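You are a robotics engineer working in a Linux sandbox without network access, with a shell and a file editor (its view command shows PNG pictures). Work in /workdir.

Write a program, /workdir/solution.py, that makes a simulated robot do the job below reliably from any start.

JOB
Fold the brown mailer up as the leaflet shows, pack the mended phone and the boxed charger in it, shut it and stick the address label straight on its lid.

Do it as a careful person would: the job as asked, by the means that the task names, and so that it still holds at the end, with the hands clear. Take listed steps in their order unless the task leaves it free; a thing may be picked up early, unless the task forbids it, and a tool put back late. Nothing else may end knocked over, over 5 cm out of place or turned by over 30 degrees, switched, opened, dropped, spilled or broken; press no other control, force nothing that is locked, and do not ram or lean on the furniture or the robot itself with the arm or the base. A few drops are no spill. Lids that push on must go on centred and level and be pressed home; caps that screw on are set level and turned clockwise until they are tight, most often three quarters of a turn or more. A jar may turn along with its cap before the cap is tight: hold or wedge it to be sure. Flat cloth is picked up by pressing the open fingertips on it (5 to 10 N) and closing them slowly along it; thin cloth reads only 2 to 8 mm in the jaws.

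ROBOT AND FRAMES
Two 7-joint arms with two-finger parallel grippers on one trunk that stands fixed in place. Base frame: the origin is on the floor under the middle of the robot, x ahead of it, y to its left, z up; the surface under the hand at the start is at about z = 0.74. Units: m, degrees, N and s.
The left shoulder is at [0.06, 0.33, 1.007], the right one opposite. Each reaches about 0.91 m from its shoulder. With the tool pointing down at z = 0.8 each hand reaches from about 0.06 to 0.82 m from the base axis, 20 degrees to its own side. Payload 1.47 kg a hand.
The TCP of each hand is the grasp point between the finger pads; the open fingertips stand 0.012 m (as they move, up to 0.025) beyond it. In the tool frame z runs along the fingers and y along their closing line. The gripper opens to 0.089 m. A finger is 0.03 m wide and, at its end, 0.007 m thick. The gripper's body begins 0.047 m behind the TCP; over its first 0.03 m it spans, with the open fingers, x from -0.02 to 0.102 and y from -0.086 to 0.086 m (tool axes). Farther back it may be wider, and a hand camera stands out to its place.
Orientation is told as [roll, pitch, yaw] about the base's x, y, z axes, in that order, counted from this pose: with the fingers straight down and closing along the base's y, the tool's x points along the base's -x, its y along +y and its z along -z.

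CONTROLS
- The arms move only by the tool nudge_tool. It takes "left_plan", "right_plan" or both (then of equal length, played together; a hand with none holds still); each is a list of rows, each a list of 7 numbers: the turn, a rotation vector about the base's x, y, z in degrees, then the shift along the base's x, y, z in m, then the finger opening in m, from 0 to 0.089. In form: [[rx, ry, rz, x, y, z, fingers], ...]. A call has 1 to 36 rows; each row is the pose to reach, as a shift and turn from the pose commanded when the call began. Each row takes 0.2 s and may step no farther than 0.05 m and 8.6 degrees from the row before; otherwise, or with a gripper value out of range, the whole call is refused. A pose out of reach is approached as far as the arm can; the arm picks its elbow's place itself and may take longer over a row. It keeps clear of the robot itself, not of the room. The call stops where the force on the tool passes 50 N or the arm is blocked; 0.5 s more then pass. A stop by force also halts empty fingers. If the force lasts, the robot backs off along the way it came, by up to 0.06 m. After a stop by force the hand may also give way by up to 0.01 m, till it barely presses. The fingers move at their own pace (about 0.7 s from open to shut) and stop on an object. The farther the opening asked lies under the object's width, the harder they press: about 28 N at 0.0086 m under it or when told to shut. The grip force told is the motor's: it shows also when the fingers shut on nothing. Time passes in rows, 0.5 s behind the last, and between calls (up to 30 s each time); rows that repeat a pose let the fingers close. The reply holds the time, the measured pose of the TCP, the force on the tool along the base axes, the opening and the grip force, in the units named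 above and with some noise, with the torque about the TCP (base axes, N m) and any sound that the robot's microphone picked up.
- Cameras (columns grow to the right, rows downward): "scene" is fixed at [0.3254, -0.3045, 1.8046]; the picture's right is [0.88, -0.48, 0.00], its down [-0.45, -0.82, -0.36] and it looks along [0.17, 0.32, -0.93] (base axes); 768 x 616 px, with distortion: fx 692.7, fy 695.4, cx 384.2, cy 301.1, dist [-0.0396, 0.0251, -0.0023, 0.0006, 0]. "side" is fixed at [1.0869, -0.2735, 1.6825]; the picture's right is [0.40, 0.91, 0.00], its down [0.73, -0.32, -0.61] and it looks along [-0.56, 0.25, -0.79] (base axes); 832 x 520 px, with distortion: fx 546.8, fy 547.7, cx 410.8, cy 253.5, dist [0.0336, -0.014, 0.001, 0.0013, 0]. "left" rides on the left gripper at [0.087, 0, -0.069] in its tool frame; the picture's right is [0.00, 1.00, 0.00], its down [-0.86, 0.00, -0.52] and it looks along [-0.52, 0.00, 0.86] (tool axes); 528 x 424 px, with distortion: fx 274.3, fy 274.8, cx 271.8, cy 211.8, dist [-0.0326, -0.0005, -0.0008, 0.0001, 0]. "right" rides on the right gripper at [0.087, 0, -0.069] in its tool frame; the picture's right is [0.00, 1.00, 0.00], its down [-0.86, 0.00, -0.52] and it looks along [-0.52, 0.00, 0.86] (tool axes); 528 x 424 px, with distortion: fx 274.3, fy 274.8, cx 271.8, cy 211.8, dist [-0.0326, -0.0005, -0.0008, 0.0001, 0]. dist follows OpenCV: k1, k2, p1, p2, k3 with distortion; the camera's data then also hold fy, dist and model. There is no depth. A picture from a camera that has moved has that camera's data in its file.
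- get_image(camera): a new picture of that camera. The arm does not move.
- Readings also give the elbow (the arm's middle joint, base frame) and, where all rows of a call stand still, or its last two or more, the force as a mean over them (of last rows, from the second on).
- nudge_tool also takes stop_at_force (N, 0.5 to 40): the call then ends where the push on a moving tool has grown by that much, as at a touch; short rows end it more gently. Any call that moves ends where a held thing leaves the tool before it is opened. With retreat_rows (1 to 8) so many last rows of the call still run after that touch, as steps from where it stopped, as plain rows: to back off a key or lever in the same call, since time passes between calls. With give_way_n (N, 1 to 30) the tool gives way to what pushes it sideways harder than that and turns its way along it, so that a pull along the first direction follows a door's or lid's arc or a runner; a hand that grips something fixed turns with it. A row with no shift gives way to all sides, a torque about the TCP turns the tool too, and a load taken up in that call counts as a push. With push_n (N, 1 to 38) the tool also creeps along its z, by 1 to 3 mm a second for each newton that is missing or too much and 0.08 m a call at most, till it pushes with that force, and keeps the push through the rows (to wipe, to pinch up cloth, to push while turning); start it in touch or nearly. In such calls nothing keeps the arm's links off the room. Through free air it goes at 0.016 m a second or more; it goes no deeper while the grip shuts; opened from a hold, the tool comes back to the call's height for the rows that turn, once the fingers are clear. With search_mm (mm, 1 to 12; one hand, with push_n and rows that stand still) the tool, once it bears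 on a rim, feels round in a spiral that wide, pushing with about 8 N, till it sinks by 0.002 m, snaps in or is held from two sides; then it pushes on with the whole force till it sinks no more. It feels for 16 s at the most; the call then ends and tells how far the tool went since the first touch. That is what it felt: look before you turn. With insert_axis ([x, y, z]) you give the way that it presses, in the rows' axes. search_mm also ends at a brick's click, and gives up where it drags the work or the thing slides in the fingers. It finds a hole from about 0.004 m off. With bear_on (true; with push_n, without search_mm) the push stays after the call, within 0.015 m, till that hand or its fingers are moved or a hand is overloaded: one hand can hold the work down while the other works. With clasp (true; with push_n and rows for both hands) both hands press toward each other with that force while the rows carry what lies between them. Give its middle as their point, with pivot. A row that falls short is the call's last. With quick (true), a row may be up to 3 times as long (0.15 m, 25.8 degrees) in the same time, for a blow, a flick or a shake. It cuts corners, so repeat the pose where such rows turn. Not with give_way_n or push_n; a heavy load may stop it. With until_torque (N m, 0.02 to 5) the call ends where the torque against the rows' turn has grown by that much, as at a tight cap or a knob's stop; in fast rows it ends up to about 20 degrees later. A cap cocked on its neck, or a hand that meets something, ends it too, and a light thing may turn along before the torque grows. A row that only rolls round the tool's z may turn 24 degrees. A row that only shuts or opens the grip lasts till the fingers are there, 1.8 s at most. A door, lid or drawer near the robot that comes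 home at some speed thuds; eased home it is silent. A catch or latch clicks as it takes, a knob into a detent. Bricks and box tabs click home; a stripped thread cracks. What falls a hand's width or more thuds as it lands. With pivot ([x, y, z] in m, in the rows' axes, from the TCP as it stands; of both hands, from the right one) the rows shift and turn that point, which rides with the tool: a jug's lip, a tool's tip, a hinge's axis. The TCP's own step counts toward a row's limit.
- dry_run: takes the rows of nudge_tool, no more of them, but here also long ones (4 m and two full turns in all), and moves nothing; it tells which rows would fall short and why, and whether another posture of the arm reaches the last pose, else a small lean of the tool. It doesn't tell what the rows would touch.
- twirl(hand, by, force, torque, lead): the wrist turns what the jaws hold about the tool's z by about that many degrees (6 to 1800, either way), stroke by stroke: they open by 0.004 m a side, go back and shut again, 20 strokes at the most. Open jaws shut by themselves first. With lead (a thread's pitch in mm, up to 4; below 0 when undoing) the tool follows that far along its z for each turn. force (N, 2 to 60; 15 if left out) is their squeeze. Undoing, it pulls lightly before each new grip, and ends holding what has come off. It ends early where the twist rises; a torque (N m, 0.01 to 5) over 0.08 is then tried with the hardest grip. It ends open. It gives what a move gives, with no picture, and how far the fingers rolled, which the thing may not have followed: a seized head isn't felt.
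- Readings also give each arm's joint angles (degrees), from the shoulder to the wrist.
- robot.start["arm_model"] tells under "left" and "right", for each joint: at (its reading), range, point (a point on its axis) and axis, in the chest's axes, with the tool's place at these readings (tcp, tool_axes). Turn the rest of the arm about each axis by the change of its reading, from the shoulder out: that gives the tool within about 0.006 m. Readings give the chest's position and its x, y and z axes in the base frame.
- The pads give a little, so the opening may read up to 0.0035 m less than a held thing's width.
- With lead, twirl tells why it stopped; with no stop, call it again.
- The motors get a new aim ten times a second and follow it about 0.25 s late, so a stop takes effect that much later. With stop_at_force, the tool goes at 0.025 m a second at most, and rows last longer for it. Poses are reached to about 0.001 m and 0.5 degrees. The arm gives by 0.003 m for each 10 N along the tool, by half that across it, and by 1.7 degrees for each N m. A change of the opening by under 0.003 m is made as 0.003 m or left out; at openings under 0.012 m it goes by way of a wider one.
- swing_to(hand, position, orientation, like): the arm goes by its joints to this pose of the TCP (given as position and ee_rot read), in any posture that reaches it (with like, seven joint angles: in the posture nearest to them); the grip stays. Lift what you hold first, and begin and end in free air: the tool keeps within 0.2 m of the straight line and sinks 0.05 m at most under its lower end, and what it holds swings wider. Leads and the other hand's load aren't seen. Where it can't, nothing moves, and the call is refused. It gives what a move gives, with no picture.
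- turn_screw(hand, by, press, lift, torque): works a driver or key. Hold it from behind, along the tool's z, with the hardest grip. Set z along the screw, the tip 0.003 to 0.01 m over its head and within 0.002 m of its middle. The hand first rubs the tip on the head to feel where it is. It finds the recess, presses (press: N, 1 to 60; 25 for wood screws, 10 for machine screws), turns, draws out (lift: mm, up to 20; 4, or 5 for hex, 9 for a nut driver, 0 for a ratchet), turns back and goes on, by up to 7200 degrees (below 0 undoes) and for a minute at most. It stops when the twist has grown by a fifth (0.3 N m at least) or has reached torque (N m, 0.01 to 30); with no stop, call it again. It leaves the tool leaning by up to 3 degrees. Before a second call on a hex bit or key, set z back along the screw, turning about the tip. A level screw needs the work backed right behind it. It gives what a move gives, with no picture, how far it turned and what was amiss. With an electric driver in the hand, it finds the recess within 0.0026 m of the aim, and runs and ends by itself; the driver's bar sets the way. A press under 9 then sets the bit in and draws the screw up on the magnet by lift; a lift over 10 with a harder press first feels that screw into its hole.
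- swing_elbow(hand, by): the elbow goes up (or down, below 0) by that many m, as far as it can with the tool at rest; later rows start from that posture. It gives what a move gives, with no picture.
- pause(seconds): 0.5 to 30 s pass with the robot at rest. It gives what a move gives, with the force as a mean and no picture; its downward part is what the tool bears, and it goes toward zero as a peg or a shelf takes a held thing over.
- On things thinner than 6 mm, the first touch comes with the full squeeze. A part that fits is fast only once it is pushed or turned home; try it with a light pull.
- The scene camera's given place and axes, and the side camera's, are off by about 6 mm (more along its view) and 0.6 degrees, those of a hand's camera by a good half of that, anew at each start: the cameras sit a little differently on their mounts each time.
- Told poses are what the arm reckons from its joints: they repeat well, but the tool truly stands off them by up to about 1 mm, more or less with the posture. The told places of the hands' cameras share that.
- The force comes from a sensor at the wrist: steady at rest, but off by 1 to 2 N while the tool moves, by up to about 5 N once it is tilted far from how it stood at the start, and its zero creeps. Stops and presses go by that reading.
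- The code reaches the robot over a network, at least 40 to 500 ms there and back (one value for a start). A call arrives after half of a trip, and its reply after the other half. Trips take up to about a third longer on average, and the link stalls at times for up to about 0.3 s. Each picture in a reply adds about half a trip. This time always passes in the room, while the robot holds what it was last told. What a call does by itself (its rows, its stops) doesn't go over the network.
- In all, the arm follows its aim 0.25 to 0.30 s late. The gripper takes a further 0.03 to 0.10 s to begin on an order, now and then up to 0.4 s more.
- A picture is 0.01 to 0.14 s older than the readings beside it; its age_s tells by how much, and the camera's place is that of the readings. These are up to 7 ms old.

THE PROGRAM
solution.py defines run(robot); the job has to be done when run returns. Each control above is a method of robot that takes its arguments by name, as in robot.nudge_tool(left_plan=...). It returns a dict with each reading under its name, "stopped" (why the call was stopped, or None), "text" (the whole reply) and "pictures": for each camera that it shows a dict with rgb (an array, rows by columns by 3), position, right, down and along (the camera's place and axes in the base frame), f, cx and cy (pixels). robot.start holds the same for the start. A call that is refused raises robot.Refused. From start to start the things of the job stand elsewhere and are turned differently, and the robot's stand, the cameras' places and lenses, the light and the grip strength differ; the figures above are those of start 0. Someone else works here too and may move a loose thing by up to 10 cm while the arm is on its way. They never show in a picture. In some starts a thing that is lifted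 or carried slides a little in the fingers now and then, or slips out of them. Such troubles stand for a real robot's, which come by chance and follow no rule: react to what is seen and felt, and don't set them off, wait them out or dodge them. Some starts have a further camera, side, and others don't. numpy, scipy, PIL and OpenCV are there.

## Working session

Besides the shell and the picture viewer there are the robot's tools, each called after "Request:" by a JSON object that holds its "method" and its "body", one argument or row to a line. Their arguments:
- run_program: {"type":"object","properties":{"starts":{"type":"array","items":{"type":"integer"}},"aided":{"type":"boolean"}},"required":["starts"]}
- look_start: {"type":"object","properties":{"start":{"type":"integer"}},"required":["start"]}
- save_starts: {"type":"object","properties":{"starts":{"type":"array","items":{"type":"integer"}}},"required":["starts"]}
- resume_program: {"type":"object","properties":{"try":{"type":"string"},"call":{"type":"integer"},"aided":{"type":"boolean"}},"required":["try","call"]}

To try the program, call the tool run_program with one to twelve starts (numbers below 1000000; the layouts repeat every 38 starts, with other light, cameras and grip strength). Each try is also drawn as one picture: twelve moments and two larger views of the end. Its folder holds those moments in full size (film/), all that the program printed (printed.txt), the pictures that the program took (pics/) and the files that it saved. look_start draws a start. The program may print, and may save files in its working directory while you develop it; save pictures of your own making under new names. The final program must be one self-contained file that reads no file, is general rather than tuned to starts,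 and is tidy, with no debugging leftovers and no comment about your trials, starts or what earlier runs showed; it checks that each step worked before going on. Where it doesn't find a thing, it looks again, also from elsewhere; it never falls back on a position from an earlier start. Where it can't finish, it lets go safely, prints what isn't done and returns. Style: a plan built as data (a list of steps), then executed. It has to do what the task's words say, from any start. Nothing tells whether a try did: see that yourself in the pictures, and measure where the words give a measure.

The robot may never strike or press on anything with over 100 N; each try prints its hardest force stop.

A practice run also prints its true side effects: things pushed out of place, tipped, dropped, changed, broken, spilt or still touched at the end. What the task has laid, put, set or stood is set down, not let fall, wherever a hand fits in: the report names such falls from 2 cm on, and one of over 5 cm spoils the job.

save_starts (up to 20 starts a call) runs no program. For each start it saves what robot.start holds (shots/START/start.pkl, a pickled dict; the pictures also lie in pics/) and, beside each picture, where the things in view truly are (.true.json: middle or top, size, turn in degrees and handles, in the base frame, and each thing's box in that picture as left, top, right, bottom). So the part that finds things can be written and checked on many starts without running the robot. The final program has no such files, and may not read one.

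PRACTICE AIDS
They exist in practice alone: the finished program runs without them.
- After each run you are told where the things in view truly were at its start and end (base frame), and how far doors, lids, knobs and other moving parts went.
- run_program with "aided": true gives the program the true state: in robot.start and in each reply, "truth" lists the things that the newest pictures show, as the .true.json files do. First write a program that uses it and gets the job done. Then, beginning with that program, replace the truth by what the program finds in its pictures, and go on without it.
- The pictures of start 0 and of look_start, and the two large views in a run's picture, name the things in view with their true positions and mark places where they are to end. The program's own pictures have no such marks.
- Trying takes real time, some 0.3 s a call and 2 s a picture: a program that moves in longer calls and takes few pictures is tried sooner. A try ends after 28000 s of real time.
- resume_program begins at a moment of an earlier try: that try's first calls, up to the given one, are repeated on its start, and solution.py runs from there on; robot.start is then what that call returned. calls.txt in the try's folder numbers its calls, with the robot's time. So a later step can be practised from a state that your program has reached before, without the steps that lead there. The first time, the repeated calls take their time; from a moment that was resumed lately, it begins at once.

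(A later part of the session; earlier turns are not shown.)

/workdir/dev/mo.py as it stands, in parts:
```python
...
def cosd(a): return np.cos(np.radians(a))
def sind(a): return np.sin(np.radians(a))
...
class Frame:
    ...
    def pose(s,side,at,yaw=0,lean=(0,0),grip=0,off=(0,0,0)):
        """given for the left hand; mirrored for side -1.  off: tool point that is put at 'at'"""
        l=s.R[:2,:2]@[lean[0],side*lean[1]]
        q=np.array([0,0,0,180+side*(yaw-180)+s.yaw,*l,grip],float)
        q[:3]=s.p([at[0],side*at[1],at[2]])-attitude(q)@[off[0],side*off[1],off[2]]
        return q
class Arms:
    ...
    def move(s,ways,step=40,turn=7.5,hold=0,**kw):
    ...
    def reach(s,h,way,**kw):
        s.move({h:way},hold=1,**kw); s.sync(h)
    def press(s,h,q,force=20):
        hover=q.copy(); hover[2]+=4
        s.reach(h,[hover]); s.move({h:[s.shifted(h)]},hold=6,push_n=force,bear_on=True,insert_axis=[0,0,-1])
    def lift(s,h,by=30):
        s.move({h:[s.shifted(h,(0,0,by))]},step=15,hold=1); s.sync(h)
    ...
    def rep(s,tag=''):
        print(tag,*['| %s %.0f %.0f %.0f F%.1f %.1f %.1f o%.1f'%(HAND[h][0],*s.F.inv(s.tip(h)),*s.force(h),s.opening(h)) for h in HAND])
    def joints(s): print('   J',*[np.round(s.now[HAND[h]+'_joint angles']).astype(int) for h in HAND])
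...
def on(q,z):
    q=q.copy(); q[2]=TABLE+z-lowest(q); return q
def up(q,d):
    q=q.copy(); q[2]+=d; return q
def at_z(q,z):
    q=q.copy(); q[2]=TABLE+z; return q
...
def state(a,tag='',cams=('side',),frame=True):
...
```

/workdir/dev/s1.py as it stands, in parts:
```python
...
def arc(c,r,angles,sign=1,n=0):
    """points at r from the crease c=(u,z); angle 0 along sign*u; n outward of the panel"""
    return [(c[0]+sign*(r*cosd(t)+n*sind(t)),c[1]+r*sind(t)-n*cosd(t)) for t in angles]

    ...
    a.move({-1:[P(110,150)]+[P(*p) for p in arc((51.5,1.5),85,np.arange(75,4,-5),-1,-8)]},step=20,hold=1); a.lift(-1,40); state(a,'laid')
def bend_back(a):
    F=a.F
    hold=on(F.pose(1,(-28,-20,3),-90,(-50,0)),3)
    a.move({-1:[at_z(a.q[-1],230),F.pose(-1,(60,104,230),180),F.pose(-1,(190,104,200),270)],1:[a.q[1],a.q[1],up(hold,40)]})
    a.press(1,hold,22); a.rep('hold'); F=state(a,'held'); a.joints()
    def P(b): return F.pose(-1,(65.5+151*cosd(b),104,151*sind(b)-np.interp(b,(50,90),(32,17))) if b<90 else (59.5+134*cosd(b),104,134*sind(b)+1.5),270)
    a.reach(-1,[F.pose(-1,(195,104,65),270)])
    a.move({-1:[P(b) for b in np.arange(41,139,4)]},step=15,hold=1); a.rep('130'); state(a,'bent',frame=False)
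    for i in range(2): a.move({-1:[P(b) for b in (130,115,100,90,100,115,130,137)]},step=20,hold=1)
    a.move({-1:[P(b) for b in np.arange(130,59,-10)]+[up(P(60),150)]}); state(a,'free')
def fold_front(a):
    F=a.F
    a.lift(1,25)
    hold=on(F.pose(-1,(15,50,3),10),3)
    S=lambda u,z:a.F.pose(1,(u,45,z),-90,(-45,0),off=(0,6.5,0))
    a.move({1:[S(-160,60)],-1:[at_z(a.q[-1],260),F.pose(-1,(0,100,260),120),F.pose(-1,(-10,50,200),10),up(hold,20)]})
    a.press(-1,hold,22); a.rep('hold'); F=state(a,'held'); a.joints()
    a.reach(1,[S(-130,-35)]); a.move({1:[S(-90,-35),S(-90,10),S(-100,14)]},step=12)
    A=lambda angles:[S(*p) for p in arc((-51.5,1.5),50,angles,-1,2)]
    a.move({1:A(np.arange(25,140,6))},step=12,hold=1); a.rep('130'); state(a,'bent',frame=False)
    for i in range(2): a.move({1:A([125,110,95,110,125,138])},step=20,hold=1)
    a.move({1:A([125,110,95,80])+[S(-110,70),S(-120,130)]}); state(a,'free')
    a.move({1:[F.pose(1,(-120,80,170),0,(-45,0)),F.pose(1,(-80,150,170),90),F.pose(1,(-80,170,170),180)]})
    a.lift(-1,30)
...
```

```bash
cd /workdir; tail -22 runs/029_start5/calls.txt | cut -c1-120; echo; grep -E '^##|pinch|home|roll' runs/026_start5/printed.txt | cut -c1-200 | tail -22; tail -14 runs/026_start5/calls.txt | cut -c1-100; echo; grep '^##' runs/022_start5/printed.txt | cut -c1-200; python3 - <<'E'
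import json
d=json.load(open('/workdir/shots/5/pics/000_side.true.json')) if True else 0
for t in (d if isinstance(d,list) else d.get('things',d)):
    if 'left' in t['name'] or t['name']=='brown mailer': print(t)
E
```

```text
107 227.3 s get_image
108 233.2 s nudge_tool
109 233.2 s get_image
110 237.4 s nudge_tool
111 237.5 s get_image
112 239.3 s nudge_tool
113 241.0 s nudge_tool
114 241.1 s get_image
115 243.9 s nudge_tool
116 243.9 s get_image
117 247.7 s nudge_tool
118 247.8 s get_image
119 249.8 s nudge_tool
120 249.9 s get_image
121 251.5 s nudge_tool
122 251.5 s get_image
123 252.9 s nudge_tool
124 253.0 s get_image
125 254.6 s nudge_tool
126 254.7 s get_image
127 256.5 s nudge_tool
128 256.5 s get_image

## start [0.511, 0.005, 0.741] -91.0 0 F=66 B=70 lfe=63 rfe=65 lbe=59 rbe=57
## clear [0.511, 0.005, 0.741] -91.0 0 F=66 B=70 lfe=63 rfe=65 rbe=57 lw=15 rw=14
pinched | l -78 220 191 F0.1 0.2 0.3 o0.0 | r -60 -35 23 F-0.1 -0.4 2.5 o2.8
## front pinched [0.511, 0.005, 0.741] -91.0 0 F=68 B=69 lfe=63 rfe=65 lbe=59 rbe=57
## lifted [0.51, 0.005, 0.76] -91.0 12 F=48 B=67 lfe=63 rfe=65 lbe=59 rbe=57
## under [0.512, 0.0, 0.741] -91.0 0 F=68 B=66 lfe=63 rfe=65 lbe=59 rbe=57 lt=10 li=10
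## inner [0.514, 0.004, 0.741] -91.0 0 F=67 B=66 lfe=63 rfe=65 lbe=59 rbe=57 lo=4 lt=11 li=120 lw=15
## inner free [0.514, 0.005, 0.742] -91.0 0 F=67 B=66 lfe=63 rfe=65 lbe=59 rbe=57 li=60
## lifted [0.511, -0.002, 0.751] -92.0 8 F=52 B=66 lfe=63 rfe=65 lbe=59 rbe=57 lo=4 lt=6 li=89 lw=15
## under [0.512, -0.002, 0.741] -92.0 0 F=68 B=66 lfe=63 rfe=65 lbe=59 rbe=57 lo=10 lt=6 li=90 lw=15
## up [0.513, -0.002, 0.741] -92.0 0 F=68 B=60 lfe=76 rfe=65 lbe=73 rbe=57 lo=63 lt=4 li=85 lw=15
## open [0.513, 0.005, 0.741] -91.0 0 F=67 B=60 lfe=88 rfe=65 lbe=88 rbe=57 lo=87 lt=4 li=81 lw=15
roll | l -1 73 43 F-0.4 1.3 1.8 o47.3 | r -58 -34 22 F-3.3 -4.3 14.4 o3.2
## roll [0.513, 0.005, 0.741] -91.0 0 F=67 B=60 lfe=89 rfe=65 lbe=88 rbe=57 lo=88 lt=8 li=112 lw=15
roll | l -0 80 30 F-1.3 0.1 5.7 o30.8 | r -58 -34 22 F-2.4 -3.7 13.4 o2.8
## roll [0.514, 0.005, 0.741] -91.0 0 F=67 B=60 lfe=90 rfe=65 lbe=90 rbe=57 lo=90 lt=18 li=129 lw=15
roll | l -0 84 26 F-1.8 -1.4 6.0 o22.0 | r -58 -34 22 F-2.3 -3.4 13.5 o3.2
## roll [0.514, 0.006, 0.741] -91.0 0 F=67 B=60 lfe=90 rfe=65 lbe=90 rbe=57 lo=90 lt=36 li=125 lw=15
pinch | l 0 89 23 F-0.7 -1.0 3.4 o13.6 | r -58 -33 22 F-2.4 -2.7 13.9 o3.2
## pinched [0.514, 0.006, 0.741] -91.0 0 F=67 B=60 lfe=90 rfe=65 lbe=90 rbe=57 lo=90 lt=50 li=124 lw=15
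## released [0.514, 0.008, 0.742] -91.0 0 F=67 B=60 lfe=68 rfe=65 lbe=63 rbe=57 lo=48 lt=23 li=71 lw=15
109 217.6 s get_image
110 221.4 s nudge_tool
111 221.5 s get_image
112 223.5 s nudge_tool
113 223.5 s get_image
114 225.3 s nudge_tool
115 225.4 s get_image
116 226.6 s nudge_tool
117 226.6 s get_image
118 228.3 s nudge_tool
119 228.3 s get_image
120 230.1 s nudge_tool
121 232.1 s nudge_tool
122 232.1 s get_image

## drag [0.543, 0.072, 0.741] -89.0 0 
## drag [0.509, 0.014, 0.742] -90.0 0 
## drag [0.501, 0.003, 0.742] -90.0 0 
## held [0.502, 0.004, 0.742] -90.0 0 
## laid [0.5, 0.003, 0.742] -90.0 0 B=41
## held [0.502, 0.002, 0.741] -90.0 0 B=41
## bent [0.502, 0.001, 0.741] -90.0 0 B=133 lid=6 rw=2
## free [0.502, 0.001, 0.741] -90.0 0 B=70
## held [0.502, 0.003, 0.741] -90.0 0 B=69
## bent [0.507, 0.005, 0.741] -92.0 0 F=130 B=68
## free [0.507, 0.005, 0.741] -92.0 0 F=71 B=68
## held [0.507, 0.005, 0.741] -92.0 0 F=71 B=68
## front ear [0.507, 0.006, 0.741] -92.0 0 F=73 B=68 lfe=123
## back ear [0.508, 0.005, 0.741] -93.0 0 F=67 B=76 lfe=63 lbe=117 lw=15
## ears [0.509, 0.005, 0.741] -93.0 0 F=67 B=69 lfe=63 lbe=60
## held [0.509, 0.004, 0.741] -93.0 0 F=67 B=69 lfe=63 lbe=60 lw=15
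## front ear [0.511, 0.004, 0.741] -92.0 0 F=72 B=69 lfe=63 rfe=128 lbe=60
## back ear [0.512, 0.004, 0.741] -91.0 0 F=66 B=77 lfe=63 rfe=65 lbe=59 rbe=113 rw=14
## ears [0.512, 0.004, 0.741] -91.0 0 F=66 B=70 lfe=63 rfe=65 lbe=59 rbe=57
{'name': 'brown mailer', 'centre': [0.543, 0.072, 0.741], 'size': [0.186, 0.103, 0.003], 'yaw': -89.0, 'tilt': 0, 'foot_top_z': [0.74, 0.743], 'box': [444, 263, 525, 360]}
{'name': 'brown mailer left front ear', 'centre': [0.461, 0.183, 0.741], 'handles': [[0.464, 0.2, 0.741]], 'moves': 'turns', 'axis': [1.0, 0.01, 0.0], 'pivot': [0.459, 0.16, 0.741], 'now': -0.0, 'shut_open': [90.0, 0.0], 'box': [492, 359, 527, 391]}
{'name': 'brown mailer left outer wall', 'centre': [0.541, 0.196, 0.741], 'moves': 'turns', 'axis': [1.0, 0.01, 0.0], 'pivot': [0.542, 0.165, 0.741], 'now': -0.0, 'shut_open': [90.0, 0.0], 'box': [433, 340, 497, 391]}
{'name': 'brown mailer left wall top', 'centre': [0.541, 0.229, 0.741], 'moves': 'turns', 'axis': [1.0, 0.01, 0.0], 'pivot': [0.541, 0.226, 0.741], 'now': -0.0, 'shut_open': [90.0, 0.0], 'box': [434, 369, 485, 392]}
{'name': 'brown mailer left inner wall', 'centre': [0.54, 0.262, 0.741], 'handles': [[0.54, 0.285, 0.741]], 'moves': 'turns', 'axis': [1.0, 0.01, 0.0], 'pivot': [0.541, 0.233, 0.741], 'now': -0.0, 'shut_open': [90.0, 0.0], 'box': [423, 372, 484, 423]}
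{'name': 'brown mailer left back ear', 'centre': [0.622, 0.185, 0.741], 'handles': [[0.618, 0.202, 0.741]], 'moves': 'turns', 'axis': [1.0, 0.01, 0.0], 'pivot': [0.624, 0.162, 0.741], 'now': 0.0, 'shut_open': [90.0, 0.0], 'box': [413, 328, 444, 359]}
{'name': 'brown mailer left lid wing', 'centre': [0.704, 0.178, 0.741], 'handles': [[0.714, 0.2, 0.741]], 'moves': 'turns', 'axis': [1.0, 0.01, 0.0], 'pivot': [0.702, 0.155, 0.741], 'now': 0.0, 'shut_open': [90.0, 0.0], 'box': [372, 308, 417, 340]}
```

View /workdir/dev/leaf.png

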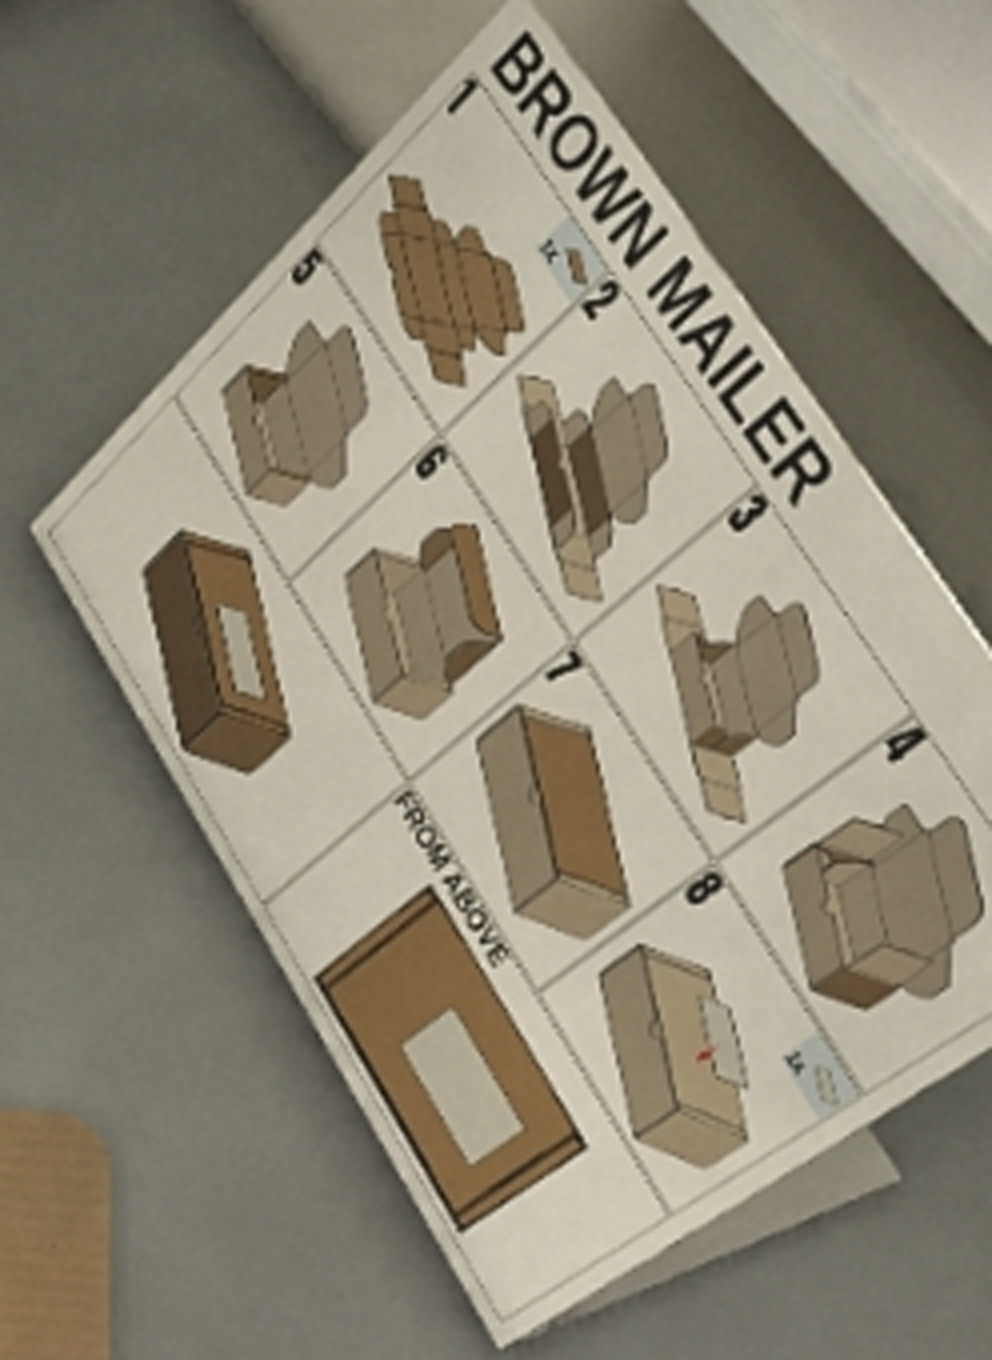

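```bash
cd /workdir; cat > dev/x.py <<'E'
def run(robot):
    a=Arms(robot); F=state(a,'start'); a.rep(); a.joints()
    q=a.q[1].copy(); q[6]=0; a.q[1][6]=0
    print(q, a.q[-1])
    # loosen, lean toward the robot, squeeze, push down
    P=lambda u,z,lu,g=0:F.pose(1,(u,90,z),180,(-lu,0),g)
    a.move({1:[P(10,42,0,20),P(5,42,12,20),P(0,40,22,20)]},step=5,turn=4,hold=2); a.rep('leant'); state(a,'leant',frame=False); a.joints()
    a.move({1:[P(0,40,22,0)]},hold=4); a.rep('pinch'); state(a,'pinch',frame=False)
    for z in (37,34,30,25):
        a.move({1:[P(0,z,22,0)]},step=2,hold=3); a.rep('down'); state(a,'down',frame=False)
    a.move({1:[P(0,25,22,30)]},hold=4); a.rep('open'); state(a,'open',frame=False)
E
cat dev/mo.py dev/s1.py dev/s2.py dev/x.py > solution.py
```

```text
(no output)
```

Request:
{"method": "resume_program", "body": {
  "try": "029_start5",
  "call": 126,
  "aided": true
}}

```text
start 5: the program ran to its end; ended at 269 s after 15 calls; force stops 0; side effects: post box is still touched; post box right front ear is still touched; post box lid is still touched; post box right dust is still touched; post box left dust is still touched; post box right back ear is still touched; picture: runs/031_start5/film.png
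truly, at the start (base frame, m): brown mailer middle [0.543, 0.072, 0.741], turned -89.0 degrees; mended phone middle [0.687, -0.282, 0.754], turned 139.0 degrees; brown mailer inside top [0.547, 0.072, 0.743], turned -89.0 degrees; boxed charger middle [0.764, -0.194, 0.756], turned 139.0 degrees; address label middle [0.672, 0.381, 0.815], turned -55.0 degrees; brown mailer left front ear middle [0.461, 0.183, 0.741], turned to -0.0 degrees (shut 90.0, open 0.0); brown mailer front wall middle [0.461, 0.071, 0.741], turned to 0.0 degrees (shut 90.0, open 0.0); brown mailer left outer wall middle [0.541, 0.196, 0.741], turned to -0.0 degrees (shut 90.0, open 0.0); brown mailer left wall top middle [0.541, 0.229, 0.741], turned to -0.0 degrees (shut 90.0, open 0.0); brown mailer left inner wall middle [0.54, 0.262, 0.741], turned to -0.0 degrees (shut 90.0, open 0.0); brown mailer left back ear middle [0.622, 0.185, 0.741], turned to 0.0 degrees (shut 90.0, open 0.0); brown mailer right front ear middle [0.463, -0.042, 0.741], turned to -0.0 degrees (shut 90.0, open 0.0); brown mailer back wall middle [0.625, 0.073, 0.741], turned to -0.0 degrees (shut 90.0, open 0.0); brown mailer right outer wall middle [0.544, -0.052, 0.741], turned to -0.0 degrees (shut 90.0, open 0.0); brown mailer right wall top middle [0.544, -0.086, 0.741], turned to -0.0 degrees (shut 90.0, open 0.0); brown mailer left lid wing middle [0.704, 0.178, 0.741], turned to 0.0 degrees (shut 90.0, open 0.0)
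truly, at the end (base frame, m): brown mailer middle [0.516, 0.005, 0.741], turned -92.0 degrees; mended phone middle [0.687, -0.282, 0.754], turned 139.0 degrees; brown mailer inside top [0.52, 0.005, 0.743], turned -92.0 degrees; boxed charger middle [0.764, -0.194, 0.756], turned 139.0 degrees; address label middle [0.672, 0.381, 0.815], turned -55.0 degrees; brown mailer left wall top middle [0.519, 0.096, 0.804], turned to 62.6 degrees (shut 90.0, open 0.0); brown mailer left inner wall middle [0.518, 0.087, 0.777], turned to 106.1 degrees (shut 90.0, open 0.0); brown mailer left outer wall middle [0.519, 0.098, 0.772], turned to 89.4 degrees (shut 90.0, open 0.0); brown mailer left front ear middle [0.486, 0.096, 0.773], turned to 89.3 degrees (shut 90.0, open 0.0); brown mailer right front ear middle [0.479, -0.084, 0.773], turned to 89.9 degrees (shut 90.0, open 0.0); brown mailer right back ear middle [0.547, -0.086, 0.774], turned to 90.1 degrees (shut 90.0, open 0.0); brown mailer right outer wall middle [0.511, -0.119, 0.743], turned to 3.7 degrees (shut 90.0, open 0.0); brown mailer left back ear middle [0.554, 0.094, 0.774], turned to 89.3 degrees (shut 90.0, open 0.0); brown mailer right wall top middle [0.51, -0.153, 0.746], turned to 0.3 degrees (shut 90.0, open 0.0); brown mailer left lid wing middle [0.562, 0.106, 0.848], turned to 18.6 degrees (shut 90.0, open 0.0); brown mailer right lid wing middle [0.559, -0.101, 0.849], turned to 8.6 degrees (shut 90.0, open 0.0)
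truly, parts that move: brown mailer left front ear turns from 90 (shut) to 0 (open) degrees: -0 at the start, -0 to 89.8 on the way, 89.3 at the end; brown mailer front wall turns from 90 (shut) to 0 (open) degrees: 0 at the start, 0 to 92.3 on the way, 84.9 at the end; brown mailer left outer wall turns from 90 (shut) to 0 (open) degrees: -0 at the start, -0 to 90.3 on the way, 89.4 at the end; brown mailer left wall top turns from 90 (shut) to 0 (open) degrees: -0 at the start, -0 to 118 on the way, 62.6 at the end; brown mailer left inner wall turns from 90 (shut) to 0 (open) degrees: -0 at the start, -0 to 118.9 on the way, 106.1 at the end; brown mailer left back ear turns from 90 (shut) to 0 (open) degrees: 0 at the start, 0 to 89.8 on the way, 89.3 at the end; brown mailer right front ear turns from 90 (shut) to 0 (open) degrees: -0 at the start, -0 to 93.6 on the way, 89.9 at the end; brown mailer back wall turns from 90 (shut) to 0 (open) degrees: -0 at the start, -0 to 84.1 on the way, 84.1 at the end
## start [0.517, 0.005, 0.741] -92.0 0 lfe=89 rfe=90 lbe=90 rbe=90 lo=90 lt=66 li=110 ro=5 lw=25
 | l 6 89 40 F4.5 1.8 11.8 o12.3 | r 2 -90 5 F-0.5 -2.8 13.5 o2.8
   J [ 31  20  -5 122  10  33  18] [  48   24  -18  126    6   23 -152]
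[526.28247583  94.30289184 780.04534903 180.63749635  -3.1721683
   5.95921029   0.        ] [ 5.15694598e+02 -8.46463075e+01  7.45416813e+02  3.58708134e+02
 -9.29987552e+00  1.10577381e-01  0.00000000e+00]
leant | l -5 93 33 F2.4 5.7 6.6 o20.6 | r 0 -90 5 F-3.1 -3.9 14.5 o2.8
## leant [0.514, 0.005, 0.743] -91.0 1 lfe=90 rfe=90 lbe=90 rbe=90 lo=90 lt=60 li=116 ro=4 lw=20 rw=14
   J [ 49  17 -21 135 -20  13  48] [  48   24  -18  126    6   23 -153]
pinch | l -5 89 35 F2.4 1.3 7.6 o9.5 | r 0 -90 5 F-2.7 -4.0 14.4 o2.8
## pinch [0.515, 0.005, 0.743] -91.0 1 lfe=90 rfe=90 lbe=90 rbe=90 lo=90 lt=61 li=119 ro=4 lw=19 rw=14
down | l -5 89 33 F2.0 1.7 9.7 o9.5 | r 0 -90 5 F-2.6 -3.5 14.1 o2.8
## down [0.515, 0.005, 0.743] -91.0 1 lfe=90 rfe=90 lbe=90 rbe=90 lo=90 lt=61 li=119 ro=4 lw=18 rw=14
down | l -4 90 32 F1.4 3.5 12.3 o9.5 | r 0 -90 5 F-2.3 -3.1 14.0 o2.8
## down [0.515, 0.005, 0.742] -92.0 0 lfe=90 rfe=90 lbe=90 rbe=90 lo=90 lt=61 li=119 ro=4 lw=18 rw=14
down | l -3 89 31 F0.0 4.9 17.3 o9.5 | r 0 -90 5 F-1.9 -2.8 13.8 o2.8
## down [0.515, 0.005, 0.741] -92.0 0 lfe=90 rfe=90 lbe=90 rbe=90 lo=90 lt=61 li=119 ro=4 lw=18 rw=14
down | l -3 89 31 F-3.7 7.2 27.4 o9.5 | r 0 -90 5 F-0.7 -2.3 12.9 o2.8
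## down [0.515, 0.005, 0.741] -92.0 0 lfe=90 rfe=90 lbe=90 rbe=90 lo=90 lt=62 li=118 ro=4 lw=18 rw=14
open | l -3 92 27 F-2.5 9.5 20.4 o30.4 | r 0 -90 5 F-1.9 -3.1 14.1 o2.8
## open [0.516, 0.005, 0.741] -92.0 0 lfe=89 rfe=90 lbe=89 rbe=90 lo=89 lt=62 li=106 ro=4 lw=19 rw=9
```

```bash
cd /workdir
awk '{printf "%s:%s ", $1, substr($4,1,1)}' runs/022_start5/calls.txt; echo; grep -n -i -E 'limit|130|135' runs/0{08,09,10,11,12,13,14}_start5/printed.txt | cut -c1-170 | head -20
```

```text
1:n 2:n 3:g 4:n 5:n 6:n 7:n 8:g 9:n 10:n 11:n 12:n 13:g 14:n 15:n 16:n 17:n 18:g 19:n 20:n 21:n 22:n 23:n 24:n 25:n 26:g 27:n 28:n 29:n 30:n 31:g 32:n 33:n 34:g 35:n 36:n 37:n 38:g 39:n 40:n 41:n 42:n 43:n 44:g 45:n 46:n 47:n 48:g 49:n 50:n 51:n 52:g 53:n 54:n 55:n 56:n 57:n 58:n 59:g 60:n 61:n 62:g 63:n 64:n 65:g 66:n 67:g 68:n 69:n 70:n 71:n 72:n 73:n 74:g 75:n 76:n 77:g 78:n 79:n 80:g 81:n 82:g 83:n 
runs/008_start5/printed.txt:29:push130 t=50.2 | l [0.5725, 0.1401, 0.7673] [20.0, 0.1, -179.2] F[0.0, 0.2, 1.4] o0.0000 e3.2 | r [0.5082, 0.0213, 0.8044] [0.1, 0.1, 0.8] 
runs/009_start5/printed.txt:1: | l 29.8 60.6 5.5 F0.1 -0.2 0.1 o0.0 e0.9 | r -135.7 -49.7 -0.3 F0.1 0.0 0.2 o0.0 e0.9
runs/009_start5/printed.txt:2:hold | l 31.7 60.2 3.6 F-2.6 1.4 11.3 o0.0 e0.0 | r -135.6 -49.7 0.2 F0.2 -0.1 0.2 o0.0 e0.7
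```

```bash
cd /workdir; cat > dev/x.py <<'E'
def run(robot):
    a=Arms(robot); F=state(a,'start'); a.rep()
    a.lift(-1,120)
    S=lambda u,z:F.pose(1,(u,45,z),-90,(-45,0),off=(0,6.5,0))
    A=lambda angles:[S(*p) for p in arc((-51.5,1.5),50,angles,-1,2)]
    for t in (136,142,148,154,160):
        a.move({1:A([t])},step=3,hold=3); a.rep('t%d'%t); state(a,'bent',frame=False)
    a.move({1:A([140,125,110,95,80,65])+[S(-110,70)]},step=15,hold=2); state(a,'free',frame=False)
E
cat dev/mo.py dev/s1.py dev/s2.py dev/x.py > solution.py
```

```text
(no output)
```

Request:
{"method": "resume_program", "body": {
  "try": "022_start5",
  "call": 48,
  "aided": true
}}

```text
start 5: the program ran to its end; ended at 120 s after 14 calls; force stops 0; side effects: none; picture: runs/032_start5/film.png
truly, at the start (base frame, m): brown mailer middle [0.543, 0.072, 0.741], turned -89.0 degrees; mended phone middle [0.687, -0.282, 0.754], turned 139.0 degrees; brown mailer inside top [0.547, 0.072, 0.743], turned -89.0 degrees; boxed charger middle [0.764, -0.194, 0.756], turned 139.0 degrees; address label middle [0.672, 0.381, 0.815], turned -55.0 degrees; brown mailer left front ear middle [0.461, 0.183, 0.741], turned to -0.0 degrees (shut 90.0, open 0.0); brown mailer front wall middle [0.461, 0.071, 0.741], turned to 0.0 degrees (shut 90.0, open 0.0); brown mailer left outer wall middle [0.541, 0.196, 0.741], turned to -0.0 degrees (shut 90.0, open 0.0); brown mailer left wall top middle [0.541, 0.229, 0.741], turned to -0.0 degrees (shut 90.0, open 0.0); brown mailer left inner wall middle [0.54, 0.262, 0.741], turned to -0.0 degrees (shut 90.0, open 0.0); brown mailer left back ear middle [0.622, 0.185, 0.741], turned to 0.0 degrees (shut 90.0, open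 0.0); brown mailer right front ear middle [0.463, -0.042, 0.741], turned to -0.0 degrees (shut 90.0, open 0.0); brown mailer back wall middle [0.625, 0.073, 0.741], turned to -0.0 degrees (shut 90.0, open 0.0); brown mailer right outer wall middle [0.544, -0.052, 0.741], turned to -0.0 degrees (shut 90.0, open 0.0); brown mailer right wall top middle [0.544, -0.086, 0.741], turned to -0.0 degrees (shut 90.0, open 0.0); brown mailer left lid wing middle [0.704, 0.178, 0.741], turned to 0.0 degrees (shut 90.0, open 0.0)
truly, at the end (base frame, m): brown mailer middle [0.557, 0.002, 0.741], turned -102.0 degrees; mended phone middle [0.687, -0.282, 0.754], turned 139.0 degrees; brown mailer inside top [0.561, 0.001, 0.743], turned -102.0 degrees; boxed charger middle [0.764, -0.194, 0.756], turned 139.0 degrees; address label middle [0.672, 0.381, 0.815], turned -55.0 degrees; brown mailer right front ear middle [0.473, -0.096, 0.768], turned to 0.0 degrees (shut 90.0, open 0.0); brown mailer front wall middle [0.495, 0.015, 0.769], turned to 66.7 degrees (shut 90.0, open 0.0); brown mailer right lid wing middle [0.629, -0.12, 0.844], turned to 1.4 degrees (shut 90.0, open 0.0); brown mailer lid middle [0.651, -0.018, 0.844], turned to 0.9 degrees (shut 90.0, open 0.0); brown mailer right back ear middle [0.596, -0.121, 0.768], turned to -0.1 degrees (shut 90.0, open 0.0); brown mailer right outer wall middle [0.532, -0.12, 0.742], turned to 0.1 degrees (shut 90.0, open 0.0); brown mailer back wall middle [0.62, -0.012, 0.77], turned to 66.4 degrees (shut 90.0, open 0.0); brown mailer left front ear middle [0.519, 0.125, 0.768], turned to 0.1 degrees (shut 90.0, open 0.0); brown mailer right wall top middle [0.525, -0.153, 0.742], turned to 0.4 degrees (shut 90.0, open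 0.0); brown mailer tuck flap middle [0.679, -0.024, 0.914], turned to -0.0 degrees (shut 90.0, open 0.0); brown mailer right inner wall middle [0.518, -0.185, 0.742], turned to -0.0 degrees (shut 90.0, open 0.0)
truly, parts that move: brown mailer left front ear turns from 90 (shut) to 0 (open) degrees: -0 at the start, -0 to 0.1 on the way, 0.1 at the end; brown mailer front wall turns from 90 (shut) to 0 (open) degrees: 0 at the start, 0 to 129.9 on the way, 66.7 at the end; brown mailer left outer wall turns from 90 (shut) to 0 (open) degrees: -0 at the start, -0 to 0.1 on the way, 0.1 at the end; brown mailer left wall top turns from 90 (shut) to 0 (open) degrees: -0 at the start, -0 to 0.3 on the way, 0.3 at the end; brown mailer left inner wall turns from 90 (shut) to 0 (open) degrees: -0 at the start, -0 to -0 on the way, -0 at the end; brown mailer left back ear turns from 90 (shut) to 0 (open) degrees: 0 at the start, 0 to 0.1 on the way, -0 at the end; brown mailer right front ear turns from 90 (shut) to 0 (open) degrees: -0 at the start, -0 to -0 on the way, 0 at the end; brown mailer back wall turns from 90 (shut) to 0 (open) degrees: -0 at the start, -0 to 133.9 on the way, 66.4 at the end
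## start [0.507, 0.005, 0.741] -92.0 0 F=130 B=68
 | l -25 41 36 F-1.6 -0.7 3.3 o0.0 | r 18 -50 3 F-2.0 -1.8 21.2 o0.0
t136 | l -22 47 29 F0.3 0.0 0.2 o0.0 | r 12 -54 109 F-0.2 -0.3 -0.1 o0.0
## bent [0.553, 0.002, 0.742] -101.0 0 F=67 B=67
t142 | l -19 47 25 F-0.2 0.0 0.3 o0.0 | r 12 -54 109 F-0.2 -0.4 -0.1 o0.0
## bent [0.555, 0.002, 0.741] -101.0 0 F=67 B=67
t148 | l -15 48 21 F0.0 0.1 0.5 o0.0 | r 12 -54 109 F-0.3 -0.4 -0.1 o0.0
## bent [0.557, 0.002, 0.742] -102.0 0 F=67 B=66
t154 | l -13 47 16 F0.1 -0.1 0.2 o0.0 | r 12 -54 109 F-0.3 -0.5 0.0 o0.0
## bent [0.557, 0.002, 0.741] -102.0 0 F=67 B=66
t160 | l -10 47 12 F0.2 -0.1 0.5 o0.0 | r 12 -54 109 F-0.2 -0.4 -0.1 o0.0
## bent [0.557, 0.002, 0.741] -102.0 0 F=67 B=66
## free [0.557, 0.002, 0.741] -102.0 0 F=67 B=66
```

```bash
cd /workdir; cat > dev/x.py <<'E'
def run(robot):
    a=Arms(robot); F=state(a,'start'); a.rep()
    S=lambda u,z:F.pose(1,(u,45,z),-90,(-45,0),off=(0,6.5,0))
    A=lambda angles:[S(*p) for p in arc((-51.5,1.5),50,angles,-1,2)]
    for t in (132,138,144,150,156):
        a.move({1:A([t])},step=3,hold=3); a.rep('t%d'%t); state(a,'bent',frame=False)
    a.move({1:A([140,125,110,95,80,65])+[S(-110,70)]},step=15,hold=2); state(a,'free',frame=False)
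E
cat dev/mo.py dev/s1.py dev/s2.py dev/x.py > solution.py
```

```text
(no output)
```

Request:
{"method": "resume_program", "body": {
  "try": "022_start5",
  "call": 48,
  "aided": true
}}

```text
start 5: the program ran to its end; ended at 118 s after 13 calls; force stops 0; side effects: post box is still touched; picture: runs/033_start5/film.png
truly, at the start (base frame, m): brown mailer middle [0.543, 0.072, 0.741], turned -89.0 degrees; mended phone middle [0.687, -0.282, 0.754], turned 139.0 degrees; brown mailer inside top [0.547, 0.072, 0.743], turned -89.0 degrees; boxed charger middle [0.764, -0.194, 0.756], turned 139.0 degrees; address label middle [0.672, 0.381, 0.815], turned -55.0 degrees; brown mailer left front ear middle [0.461, 0.183, 0.741], turned to -0.0 degrees (shut 90.0, open 0.0); brown mailer front wall middle [0.461, 0.071, 0.741], turned to 0.0 degrees (shut 90.0, open 0.0); brown mailer left outer wall middle [0.541, 0.196, 0.741], turned to -0.0 degrees (shut 90.0, open 0.0); brown mailer left wall top middle [0.541, 0.229, 0.741], turned to -0.0 degrees (shut 90.0, open 0.0); brown mailer left inner wall middle [0.54, 0.262, 0.741], turned to -0.0 degrees (shut 90.0, open 0.0); brown mailer left back ear middle [0.622, 0.185, 0.741], turned to 0.0 degrees (shut 90.0, open 0.0); brown mailer right front ear middle [0.463, -0.042, 0.741], turned to -0.0 degrees (shut 90.0, open 0.0); brown mailer back wall middle [0.625, 0.073, 0.741], turned to -0.0 degrees (shut 90.0, open 0.0); brown mailer right outer wall middle [0.544, -0.052, 0.741], turned to -0.0 degrees (shut 90.0, open 0.0); brown mailer right wall top middle [0.544, -0.086, 0.741], turned to -0.0 degrees (shut 90.0, open 0.0); brown mailer left lid wing middle [0.704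, 0.178, 0.741], turned to 0.0 degrees (shut 90.0, open 0.0)
truly, at the end (base frame, m): brown mailer middle [0.508, 0.005, 0.741], turned -92.0 degrees; mended phone middle [0.687, -0.282, 0.754], turned 139.0 degrees; brown mailer inside top [0.512, 0.005, 0.743], turned -92.0 degrees; boxed charger middle [0.764, -0.194, 0.756], turned 139.0 degrees; address label middle [0.672, 0.381, 0.815], turned -55.0 degrees; brown mailer back wall middle [0.571, 0.003, 0.77], turned to 68.0 degrees (shut 90.0, open 0.0); brown mailer right back ear middle [0.566, -0.109, 0.768], turned to -0.1 degrees (shut 90.0, open 0.0); brown mailer right outer wall middle [0.503, -0.119, 0.741], turned to 0.0 degrees (shut 90.0, open 0.0); brown mailer front wall middle [0.454, 0.007, 0.772], turned to 86.2 degrees (shut 90.0, open 0.0); brown mailer right front ear middle [0.443, -0.103, 0.77], turned to -19.0 degrees (shut 90.0, open 0.0); brown mailer left front ear middle [0.451, 0.119, 0.77], turned to -19.0 degrees (shut 90.0, open 0.0); brown mailer right wall top middle [0.502, -0.152, 0.742], turned to 0.4 degrees (shut 90.0, open 0.0); brown mailer lid middle [0.6, 0.002, 0.845], turned to 0.9 degrees (shut 90.0, open 0.0); brown mailer right lid wing middle [0.595, -0.102, 0.845], turned to 1.4 degrees (shut 90.0, open 0.0); brown mailer right inner wall middle [0.5, -0.185, 0.742], turned to -0.0 degrees (shut 90.0, open 0.0); brown mailer left back ear middle [0.574, 0.115, 0.768], turned to -0.0 degrees (shut 90.0, open 0.0)
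truly, parts that move: brown mailer left front ear turns from 90 (shut) to 0 (open) degrees: -0 at the start, -45.6 to 0.1 on the way, -19 at the end; brown mailer front wall turns from 90 (shut) to 0 (open) degrees: 0 at the start, 0 to 151.5 on the way, 86.2 at the end; brown mailer left outer wall turns from 90 (shut) to 0 (open) degrees: -0 at the start, -0 to -0 on the way, 0 at the end; brown mailer left wall top turns from 90 (shut) to 0 (open) degrees: -0 at the start, -0 to -0 on the way, -0 at the end; brown mailer left inner wall turns from 90 (shut) to 0 (open) degrees: -0 at the start, -0 to -0 on the way, -0 at the end; brown mailer left back ear turns from 90 (shut) to 0 (open) degrees: 0 at the start, 0 to 0 on the way, -0 at the end; brown mailer right front ear turns from 90 (shut) to 0 (open) degrees: -0 at the start, -45.6 to -0 on the way, -19 at the end; brown mailer back wall turns from 90 (shut) to 0 (open) degrees: -0 at the start, -0 to 68 on the way, 68 at the end
## start [0.507, 0.005, 0.741] -92.0 0 F=130 B=68
 | l -25 41 36 F-1.6 -0.7 3.3 o0.0 | r 18 -50 3 F-2.0 -1.8 21.2 o0.0
t132 | l -24 45 34 F-2.3 -1.9 2.2 o0.0 | r 18 -50 3 F-1.9 -1.8 21.0 o0.0
## bent [0.507, 0.005, 0.741] -92.0 0 F=132 B=68
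t138 | l -21 45 32 F-4.2 -0.1 5.5 o0.0 | r 18 -50 3 F-1.6 -1.7 21.0 o0.0
## bent [0.507, 0.005, 0.741] -92.0 0 F=137 B=68 lfe=-5 rfe=-5
t144 | l -18 45 29 F-7.0 0.6 9.3 o0.0 | r 18 -50 3 F-1.2 -1.6 20.4 o0.0
## bent [0.507, 0.005, 0.741] -92.0 0 F=142 B=68 lfe=-16 rfe=-16
t150 | l -16 45 26 F-8.3 2.0 11.8 o0.0 | r 18 -50 3 F-1.6 -1.9 22.2 o0.0
## bent [0.507, 0.005, 0.741] -92.0 0 F=147 B=68 lfe=-28 rfe=-28
t156 | l -14 45 23 F-11.1 3.7 17.1 o0.0 | r 18 -50 3 F-0.7 -1.6 21.7 o0.0
## bent [0.508, 0.005, 0.741] -92.0 0 F=152 B=68 lfe=-46 rfe=-46
## free [0.508, 0.005, 0.741] -92.0 0 F=86 B=68 lfe=-19 rfe=-19
```

```bash
cd /workdir
python3 - <<'E'
import re
s=open('/workdir/dev/s1.py').read()
i=s.index('def bend_back'); j=s.index('def fold_front')
s=s[:i]+'''def bend_back(a):
    F=a.F
    hold=on(F.pose(1,(-40,-20,3),-80,(-55,0)),3)
    a.move({-1:[at_z(a.q[-1],230),F.pose(-1,(60,104,230),180),F.pose(-1,(190,104,200),270)],1:[a.q[1],a.q[1],up(hold,40)]})
    a.press(1,hold,22); a.rep('hold'); F=state(a,'held'); a.joints()
    def P(b,r=134,v=104): return F.pose(-1,(65.5+151*cosd(b),104,151*sind(b)-np.interp(b,(50,90),(32,17))) if b<90 else (59.5+r*cosd(b),v,r*sind(b)+2),270)
    a.reach(-1,[F.pose(-1,(195,104,65),270)])
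    a.move({-1:[P(b) for b in np.arange(41,130,4)]},step=15,hold=1); a.rep('130'); state(a,'bent',frame=False)
    a.move({-1:[P(128,100,60),P(130,54,25)]},step=15,hold=1); a.rep('slid'); state(a,'slid',frame=False)
    for b in (145,155,162):
        a.move({-1:[P(b,54,25)]},step=4,hold=3); a.rep(str(b)); state(a,'bent',frame=False)
    a.move({-1:[P(b,54,25) for b in (150,135,120)]+[F.pose(-1,(70,25,55),270),F.pose(-1,(125,25,60),270)]},step=15,hold=2); state(a,'free')
'''+s[j:]
open('/workdir/dev/s1.py','w').write(s)
E
cat > dev/x.py <<'E'
def run(robot):
    a=Arms(robot); F=state(a,'start'); a.rep(); print(a.q)
    bend_back(a)
E
cat dev/mo.py dev/s1.py dev/s2.py dev/x.py > solution.py
```

```text
(no output)
```

Request:
{"method": "resume_program", "body": {
  "try": "022_start5",
  "call": 26,
  "aided": true
}}

```text
start 5: the program ran to its end; ended at 84 s after 19 calls; force stops 0; side effects: post box is still touched; post box front is still touched; post box flap is still touched; picture: runs/034_start5/film.png
truly, at the start (base frame, m): brown mailer middle [0.543, 0.072, 0.741], turned -89.0 degrees; mended phone middle [0.687, -0.282, 0.754], turned 139.0 degrees; brown mailer inside top [0.547, 0.072, 0.743], turned -89.0 degrees; boxed charger middle [0.764, -0.194, 0.756], turned 139.0 degrees; address label middle [0.672, 0.381, 0.815], turned -55.0 degrees; brown mailer left front ear middle [0.461, 0.183, 0.741], turned to -0.0 degrees (shut 90.0, open 0.0); brown mailer front wall middle [0.461, 0.071, 0.741], turned to 0.0 degrees (shut 90.0, open 0.0); brown mailer left outer wall middle [0.541, 0.196, 0.741], turned to -0.0 degrees (shut 90.0, open 0.0); brown mailer left wall top middle [0.541, 0.229, 0.741], turned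 to -0.0 degrees (shut 90.0, open 0.0); brown mailer left inner wall middle [0.54, 0.262, 0.741], turned to -0.0 degrees (shut 90.0, open 0.0); brown mailer left back ear middle [0.622, 0.185, 0.741], turned to 0.0 degrees (shut 90.0, open 0.0); brown mailer right front ear middle [0.463, -0.042, 0.741], turned to -0.0 degrees (shut 90.0, open 0.0); brown mailer back wall middle [0.625, 0.073, 0.741], turned to -0.0 degrees (shut 90.0, open 0.0); brown mailer right outer wall middle [0.544, -0.052, 0.741], turned to -0.0 degrees (shut 90.0, open 0.0); brown mailer right wall top middle [0.544, -0.086, 0.741], turned to -0.0 degrees (shut 90.0, open 0.0); brown mailer left lid wing middle [0.704, 0.178, 0.741], turned to 0.0 degrees (shut 90.0, open 0.0)
truly, at the end (base frame, m): brown mailer middle [0.502, 0.002, 0.742], turned -90.0 degrees; mended phone middle [0.687, -0.282, 0.754], turned 139.0 degrees; brown mailer inside top [0.506, 0.002, 0.743], turned -90.0 degrees; boxed charger middle [0.764, -0.194, 0.756], turned 139.0 degrees; address label middle [0.672, 0.381, 0.815], turned -55.0 degrees; brown mailer front wall middle [0.42, 0.001, 0.741], turned to 0.1 degrees (shut 90.0, open 0.0); brown mailer lid middle [0.567, 0.002, 0.852], turned to 1.1 degrees (shut 90.0, open 0.0); brown mailer back wall middle [0.557, 0.002, 0.772], turned to 82.6 degrees (shut 90.0, open 0.0); brown mailer right front ear middle [0.422, -0.111, 0.742], turned to 0.1 degrees (shut 90.0, open 0.0); brown mailer right lid wing middle [0.567, -0.102, 0.852], turned to 1.3 degrees (shut 90.0, open 0.0); brown mailer tuck flap middle [0.575, 0.002, 0.928], turned to -0.0 degrees (shut 90.0, open 0.0); brown mailer right back ear middle [0.561, -0.11, 0.77], turned to -9.3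 degrees (shut 90.0, open 0.0); brown mailer right outer wall middle [0.503, -0.122, 0.742], turned to 0.2 degrees (shut 90.0, open 0.0); brown mailer left front ear middle [0.421, 0.114, 0.742], turned to 0.1 degrees (shut 90.0, open 0.0); brown mailer left lid wing middle [0.566, 0.106, 0.852], turned to 0.1 degrees (shut 90.0, open 0.0); brown mailer right wall top middle [0.503, -0.156, 0.742], turned to 0.4 degrees (shut 90.0, open 0.0)
truly, parts that move: brown mailer left front ear turns from 90 (shut) to 0 (open) degrees: -0 at the start, -0 to 0.1 on the way, 0.1 at the end; brown mailer front wall turns from 90 (shut) to 0 (open) degrees: 0 at the start, 0 to 7.2 on the way, 0.1 at the end; brown mailer left outer wall turns from 90 (shut) to 0 (open) degrees: -0 at the start, -0 to 0.1 on the way, 0.1 at the end; brown mailer left wall top turns from 90 (shut) to 0 (open) degrees: -0 at the start, -0 to 0.3 on the way, 0.3 at the end; brown mailer left inner wall turns from 90 (shut) to 0 (open) degrees: -0 at the start, -0 to -0 on the way, -0 at the end; brown mailer left back ear turns from 90 (shut) to 0 (open) degrees: 0 at the start, -26.8 to 0.1 on the way, -26.8 at the end; brown mailer right front ear turns from 90 (shut) to 0 (open) degrees: -0 at the start, -0 to 0.1 on the way, 0.1 at the end; brown mailer back wall turns from 90 (shut) to 0 (open) degrees: -0 at the start, -0 to 146.4 on the way, 82.6 at the end
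## start [0.5, 0.003, 0.742] -90.0 0 B=41
 | l -153 -28 85 F0.0 0.2 0.0 o0.0 | r -32 -29 57 F0.2 -0.3 -0.4 o0.0
{1: array([ 3.47411297e+02, -2.56891755e+01,  8.24929036e+02, -9.01586808e+01,
       -4.48994707e+01,  2.35369136e-01,  0.00000000e+00]), -1: array([ 4.68716169e+02, -2.65844173e+01,  7.97300294e+02,  2.70199651e+02,
        1.99301060e-01,  2.00696101e-01,  0.00000000e+00])}
hold | l -39 -21 9 F-4.8 5.5 21.0 o0.0 | r 190 -104 200 F-0.2 -0.2 0.1 o0.0
## held [0.502, 0.002, 0.741] -90.0 0 B=41
   J [  29   30   28  131 -112   58 -110] [ 24  46  -8  51   6  84 107]
130 | l -40 -21 9 F-4.6 5.0 20.7 o0.0 | r -25 -104 106 F1.3 0.1 0.6 o0.0
## bent [0.501, 0.002, 0.747] -90.0 6 F=6 B=122 lid=5 rw=3
slid | l -40 -21 9 F-3.6 5.1 22.2 o0.0 | r 25 -26 44 F1.5 -0.7 1.5 o0.0
## slid [0.502, 0.002, 0.742] -90.0 0 B=130
145 | l -40 -21 9 F-3.6 4.9 22.1 o0.0 | r 18 -26 37 F3.5 -0.9 4.8 o0.0
## bent [0.502, 0.002, 0.741] -90.0 0 B=139 lbe=-8 rbe=-8
155 | l -40 -21 9 F-4.0 5.4 22.1 o0.0 | r 15 -25 33 F3.8 -2.2 10.2 o0.0
## bent [0.502, 0.002, 0.741] -90.0 0 B=143 lbe=-19 rbe=-19
162 | l -40 -21 9 F-3.4 4.8 21.7 o0.0 | r 14 -25 30 F2.0 -3.6 16.3 o0.0
## bent [0.502, 0.002, 0.741] -90.0 0 B=146 lid=-7 lbe=-27 rbe=-27
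## free [0.502, 0.002, 0.742] -90.0 0 B=83 rbe=-9
```

```bash
cd /workdir; python3 - <<'E'
s=open('/workdir/dev/s1.py').read()
i=s.index("    a.move({-1:[P(128,100,60)"); j=s.index('def fold_front')
s=s[:i]+'''    a.move({-1:[P(128,100,60),P(130,54,25)]},step=15)
    B=lambda u,z:F.pose(-1,(u,25,z),270)
    for i in range(2):
        a.move({-1:[B(25,43),B(15,30)]},step=12,hold=1)
        a.move({-1:[B(10,30)]},step=1,hold=6,push_n=28); a.rep('pressed'); state(a,'bent',frame=False)
        a.move({-1:[B(18,38),B(35,50),B(70,55),B(125,55)]},step=15,hold=2); state(a,'free')
        if i==0: a.move({-1:[B(60,50)]},step=20)
'''+s[j:]
s=s.replace("hold=on(F.pose(1,(-40,-20,3),-80,(-55,0)),3)","hold=on(F.pose(1,(-30,-20,3),-85,(-55,0)),3)")
open('/workdir/dev/s1.py','w').write(s)
E
cat dev/mo.py dev/s1.py dev/s2.py dev/x.py | sed 's/; print(a.q)//' > solution.py
```

```text
(no output)
```

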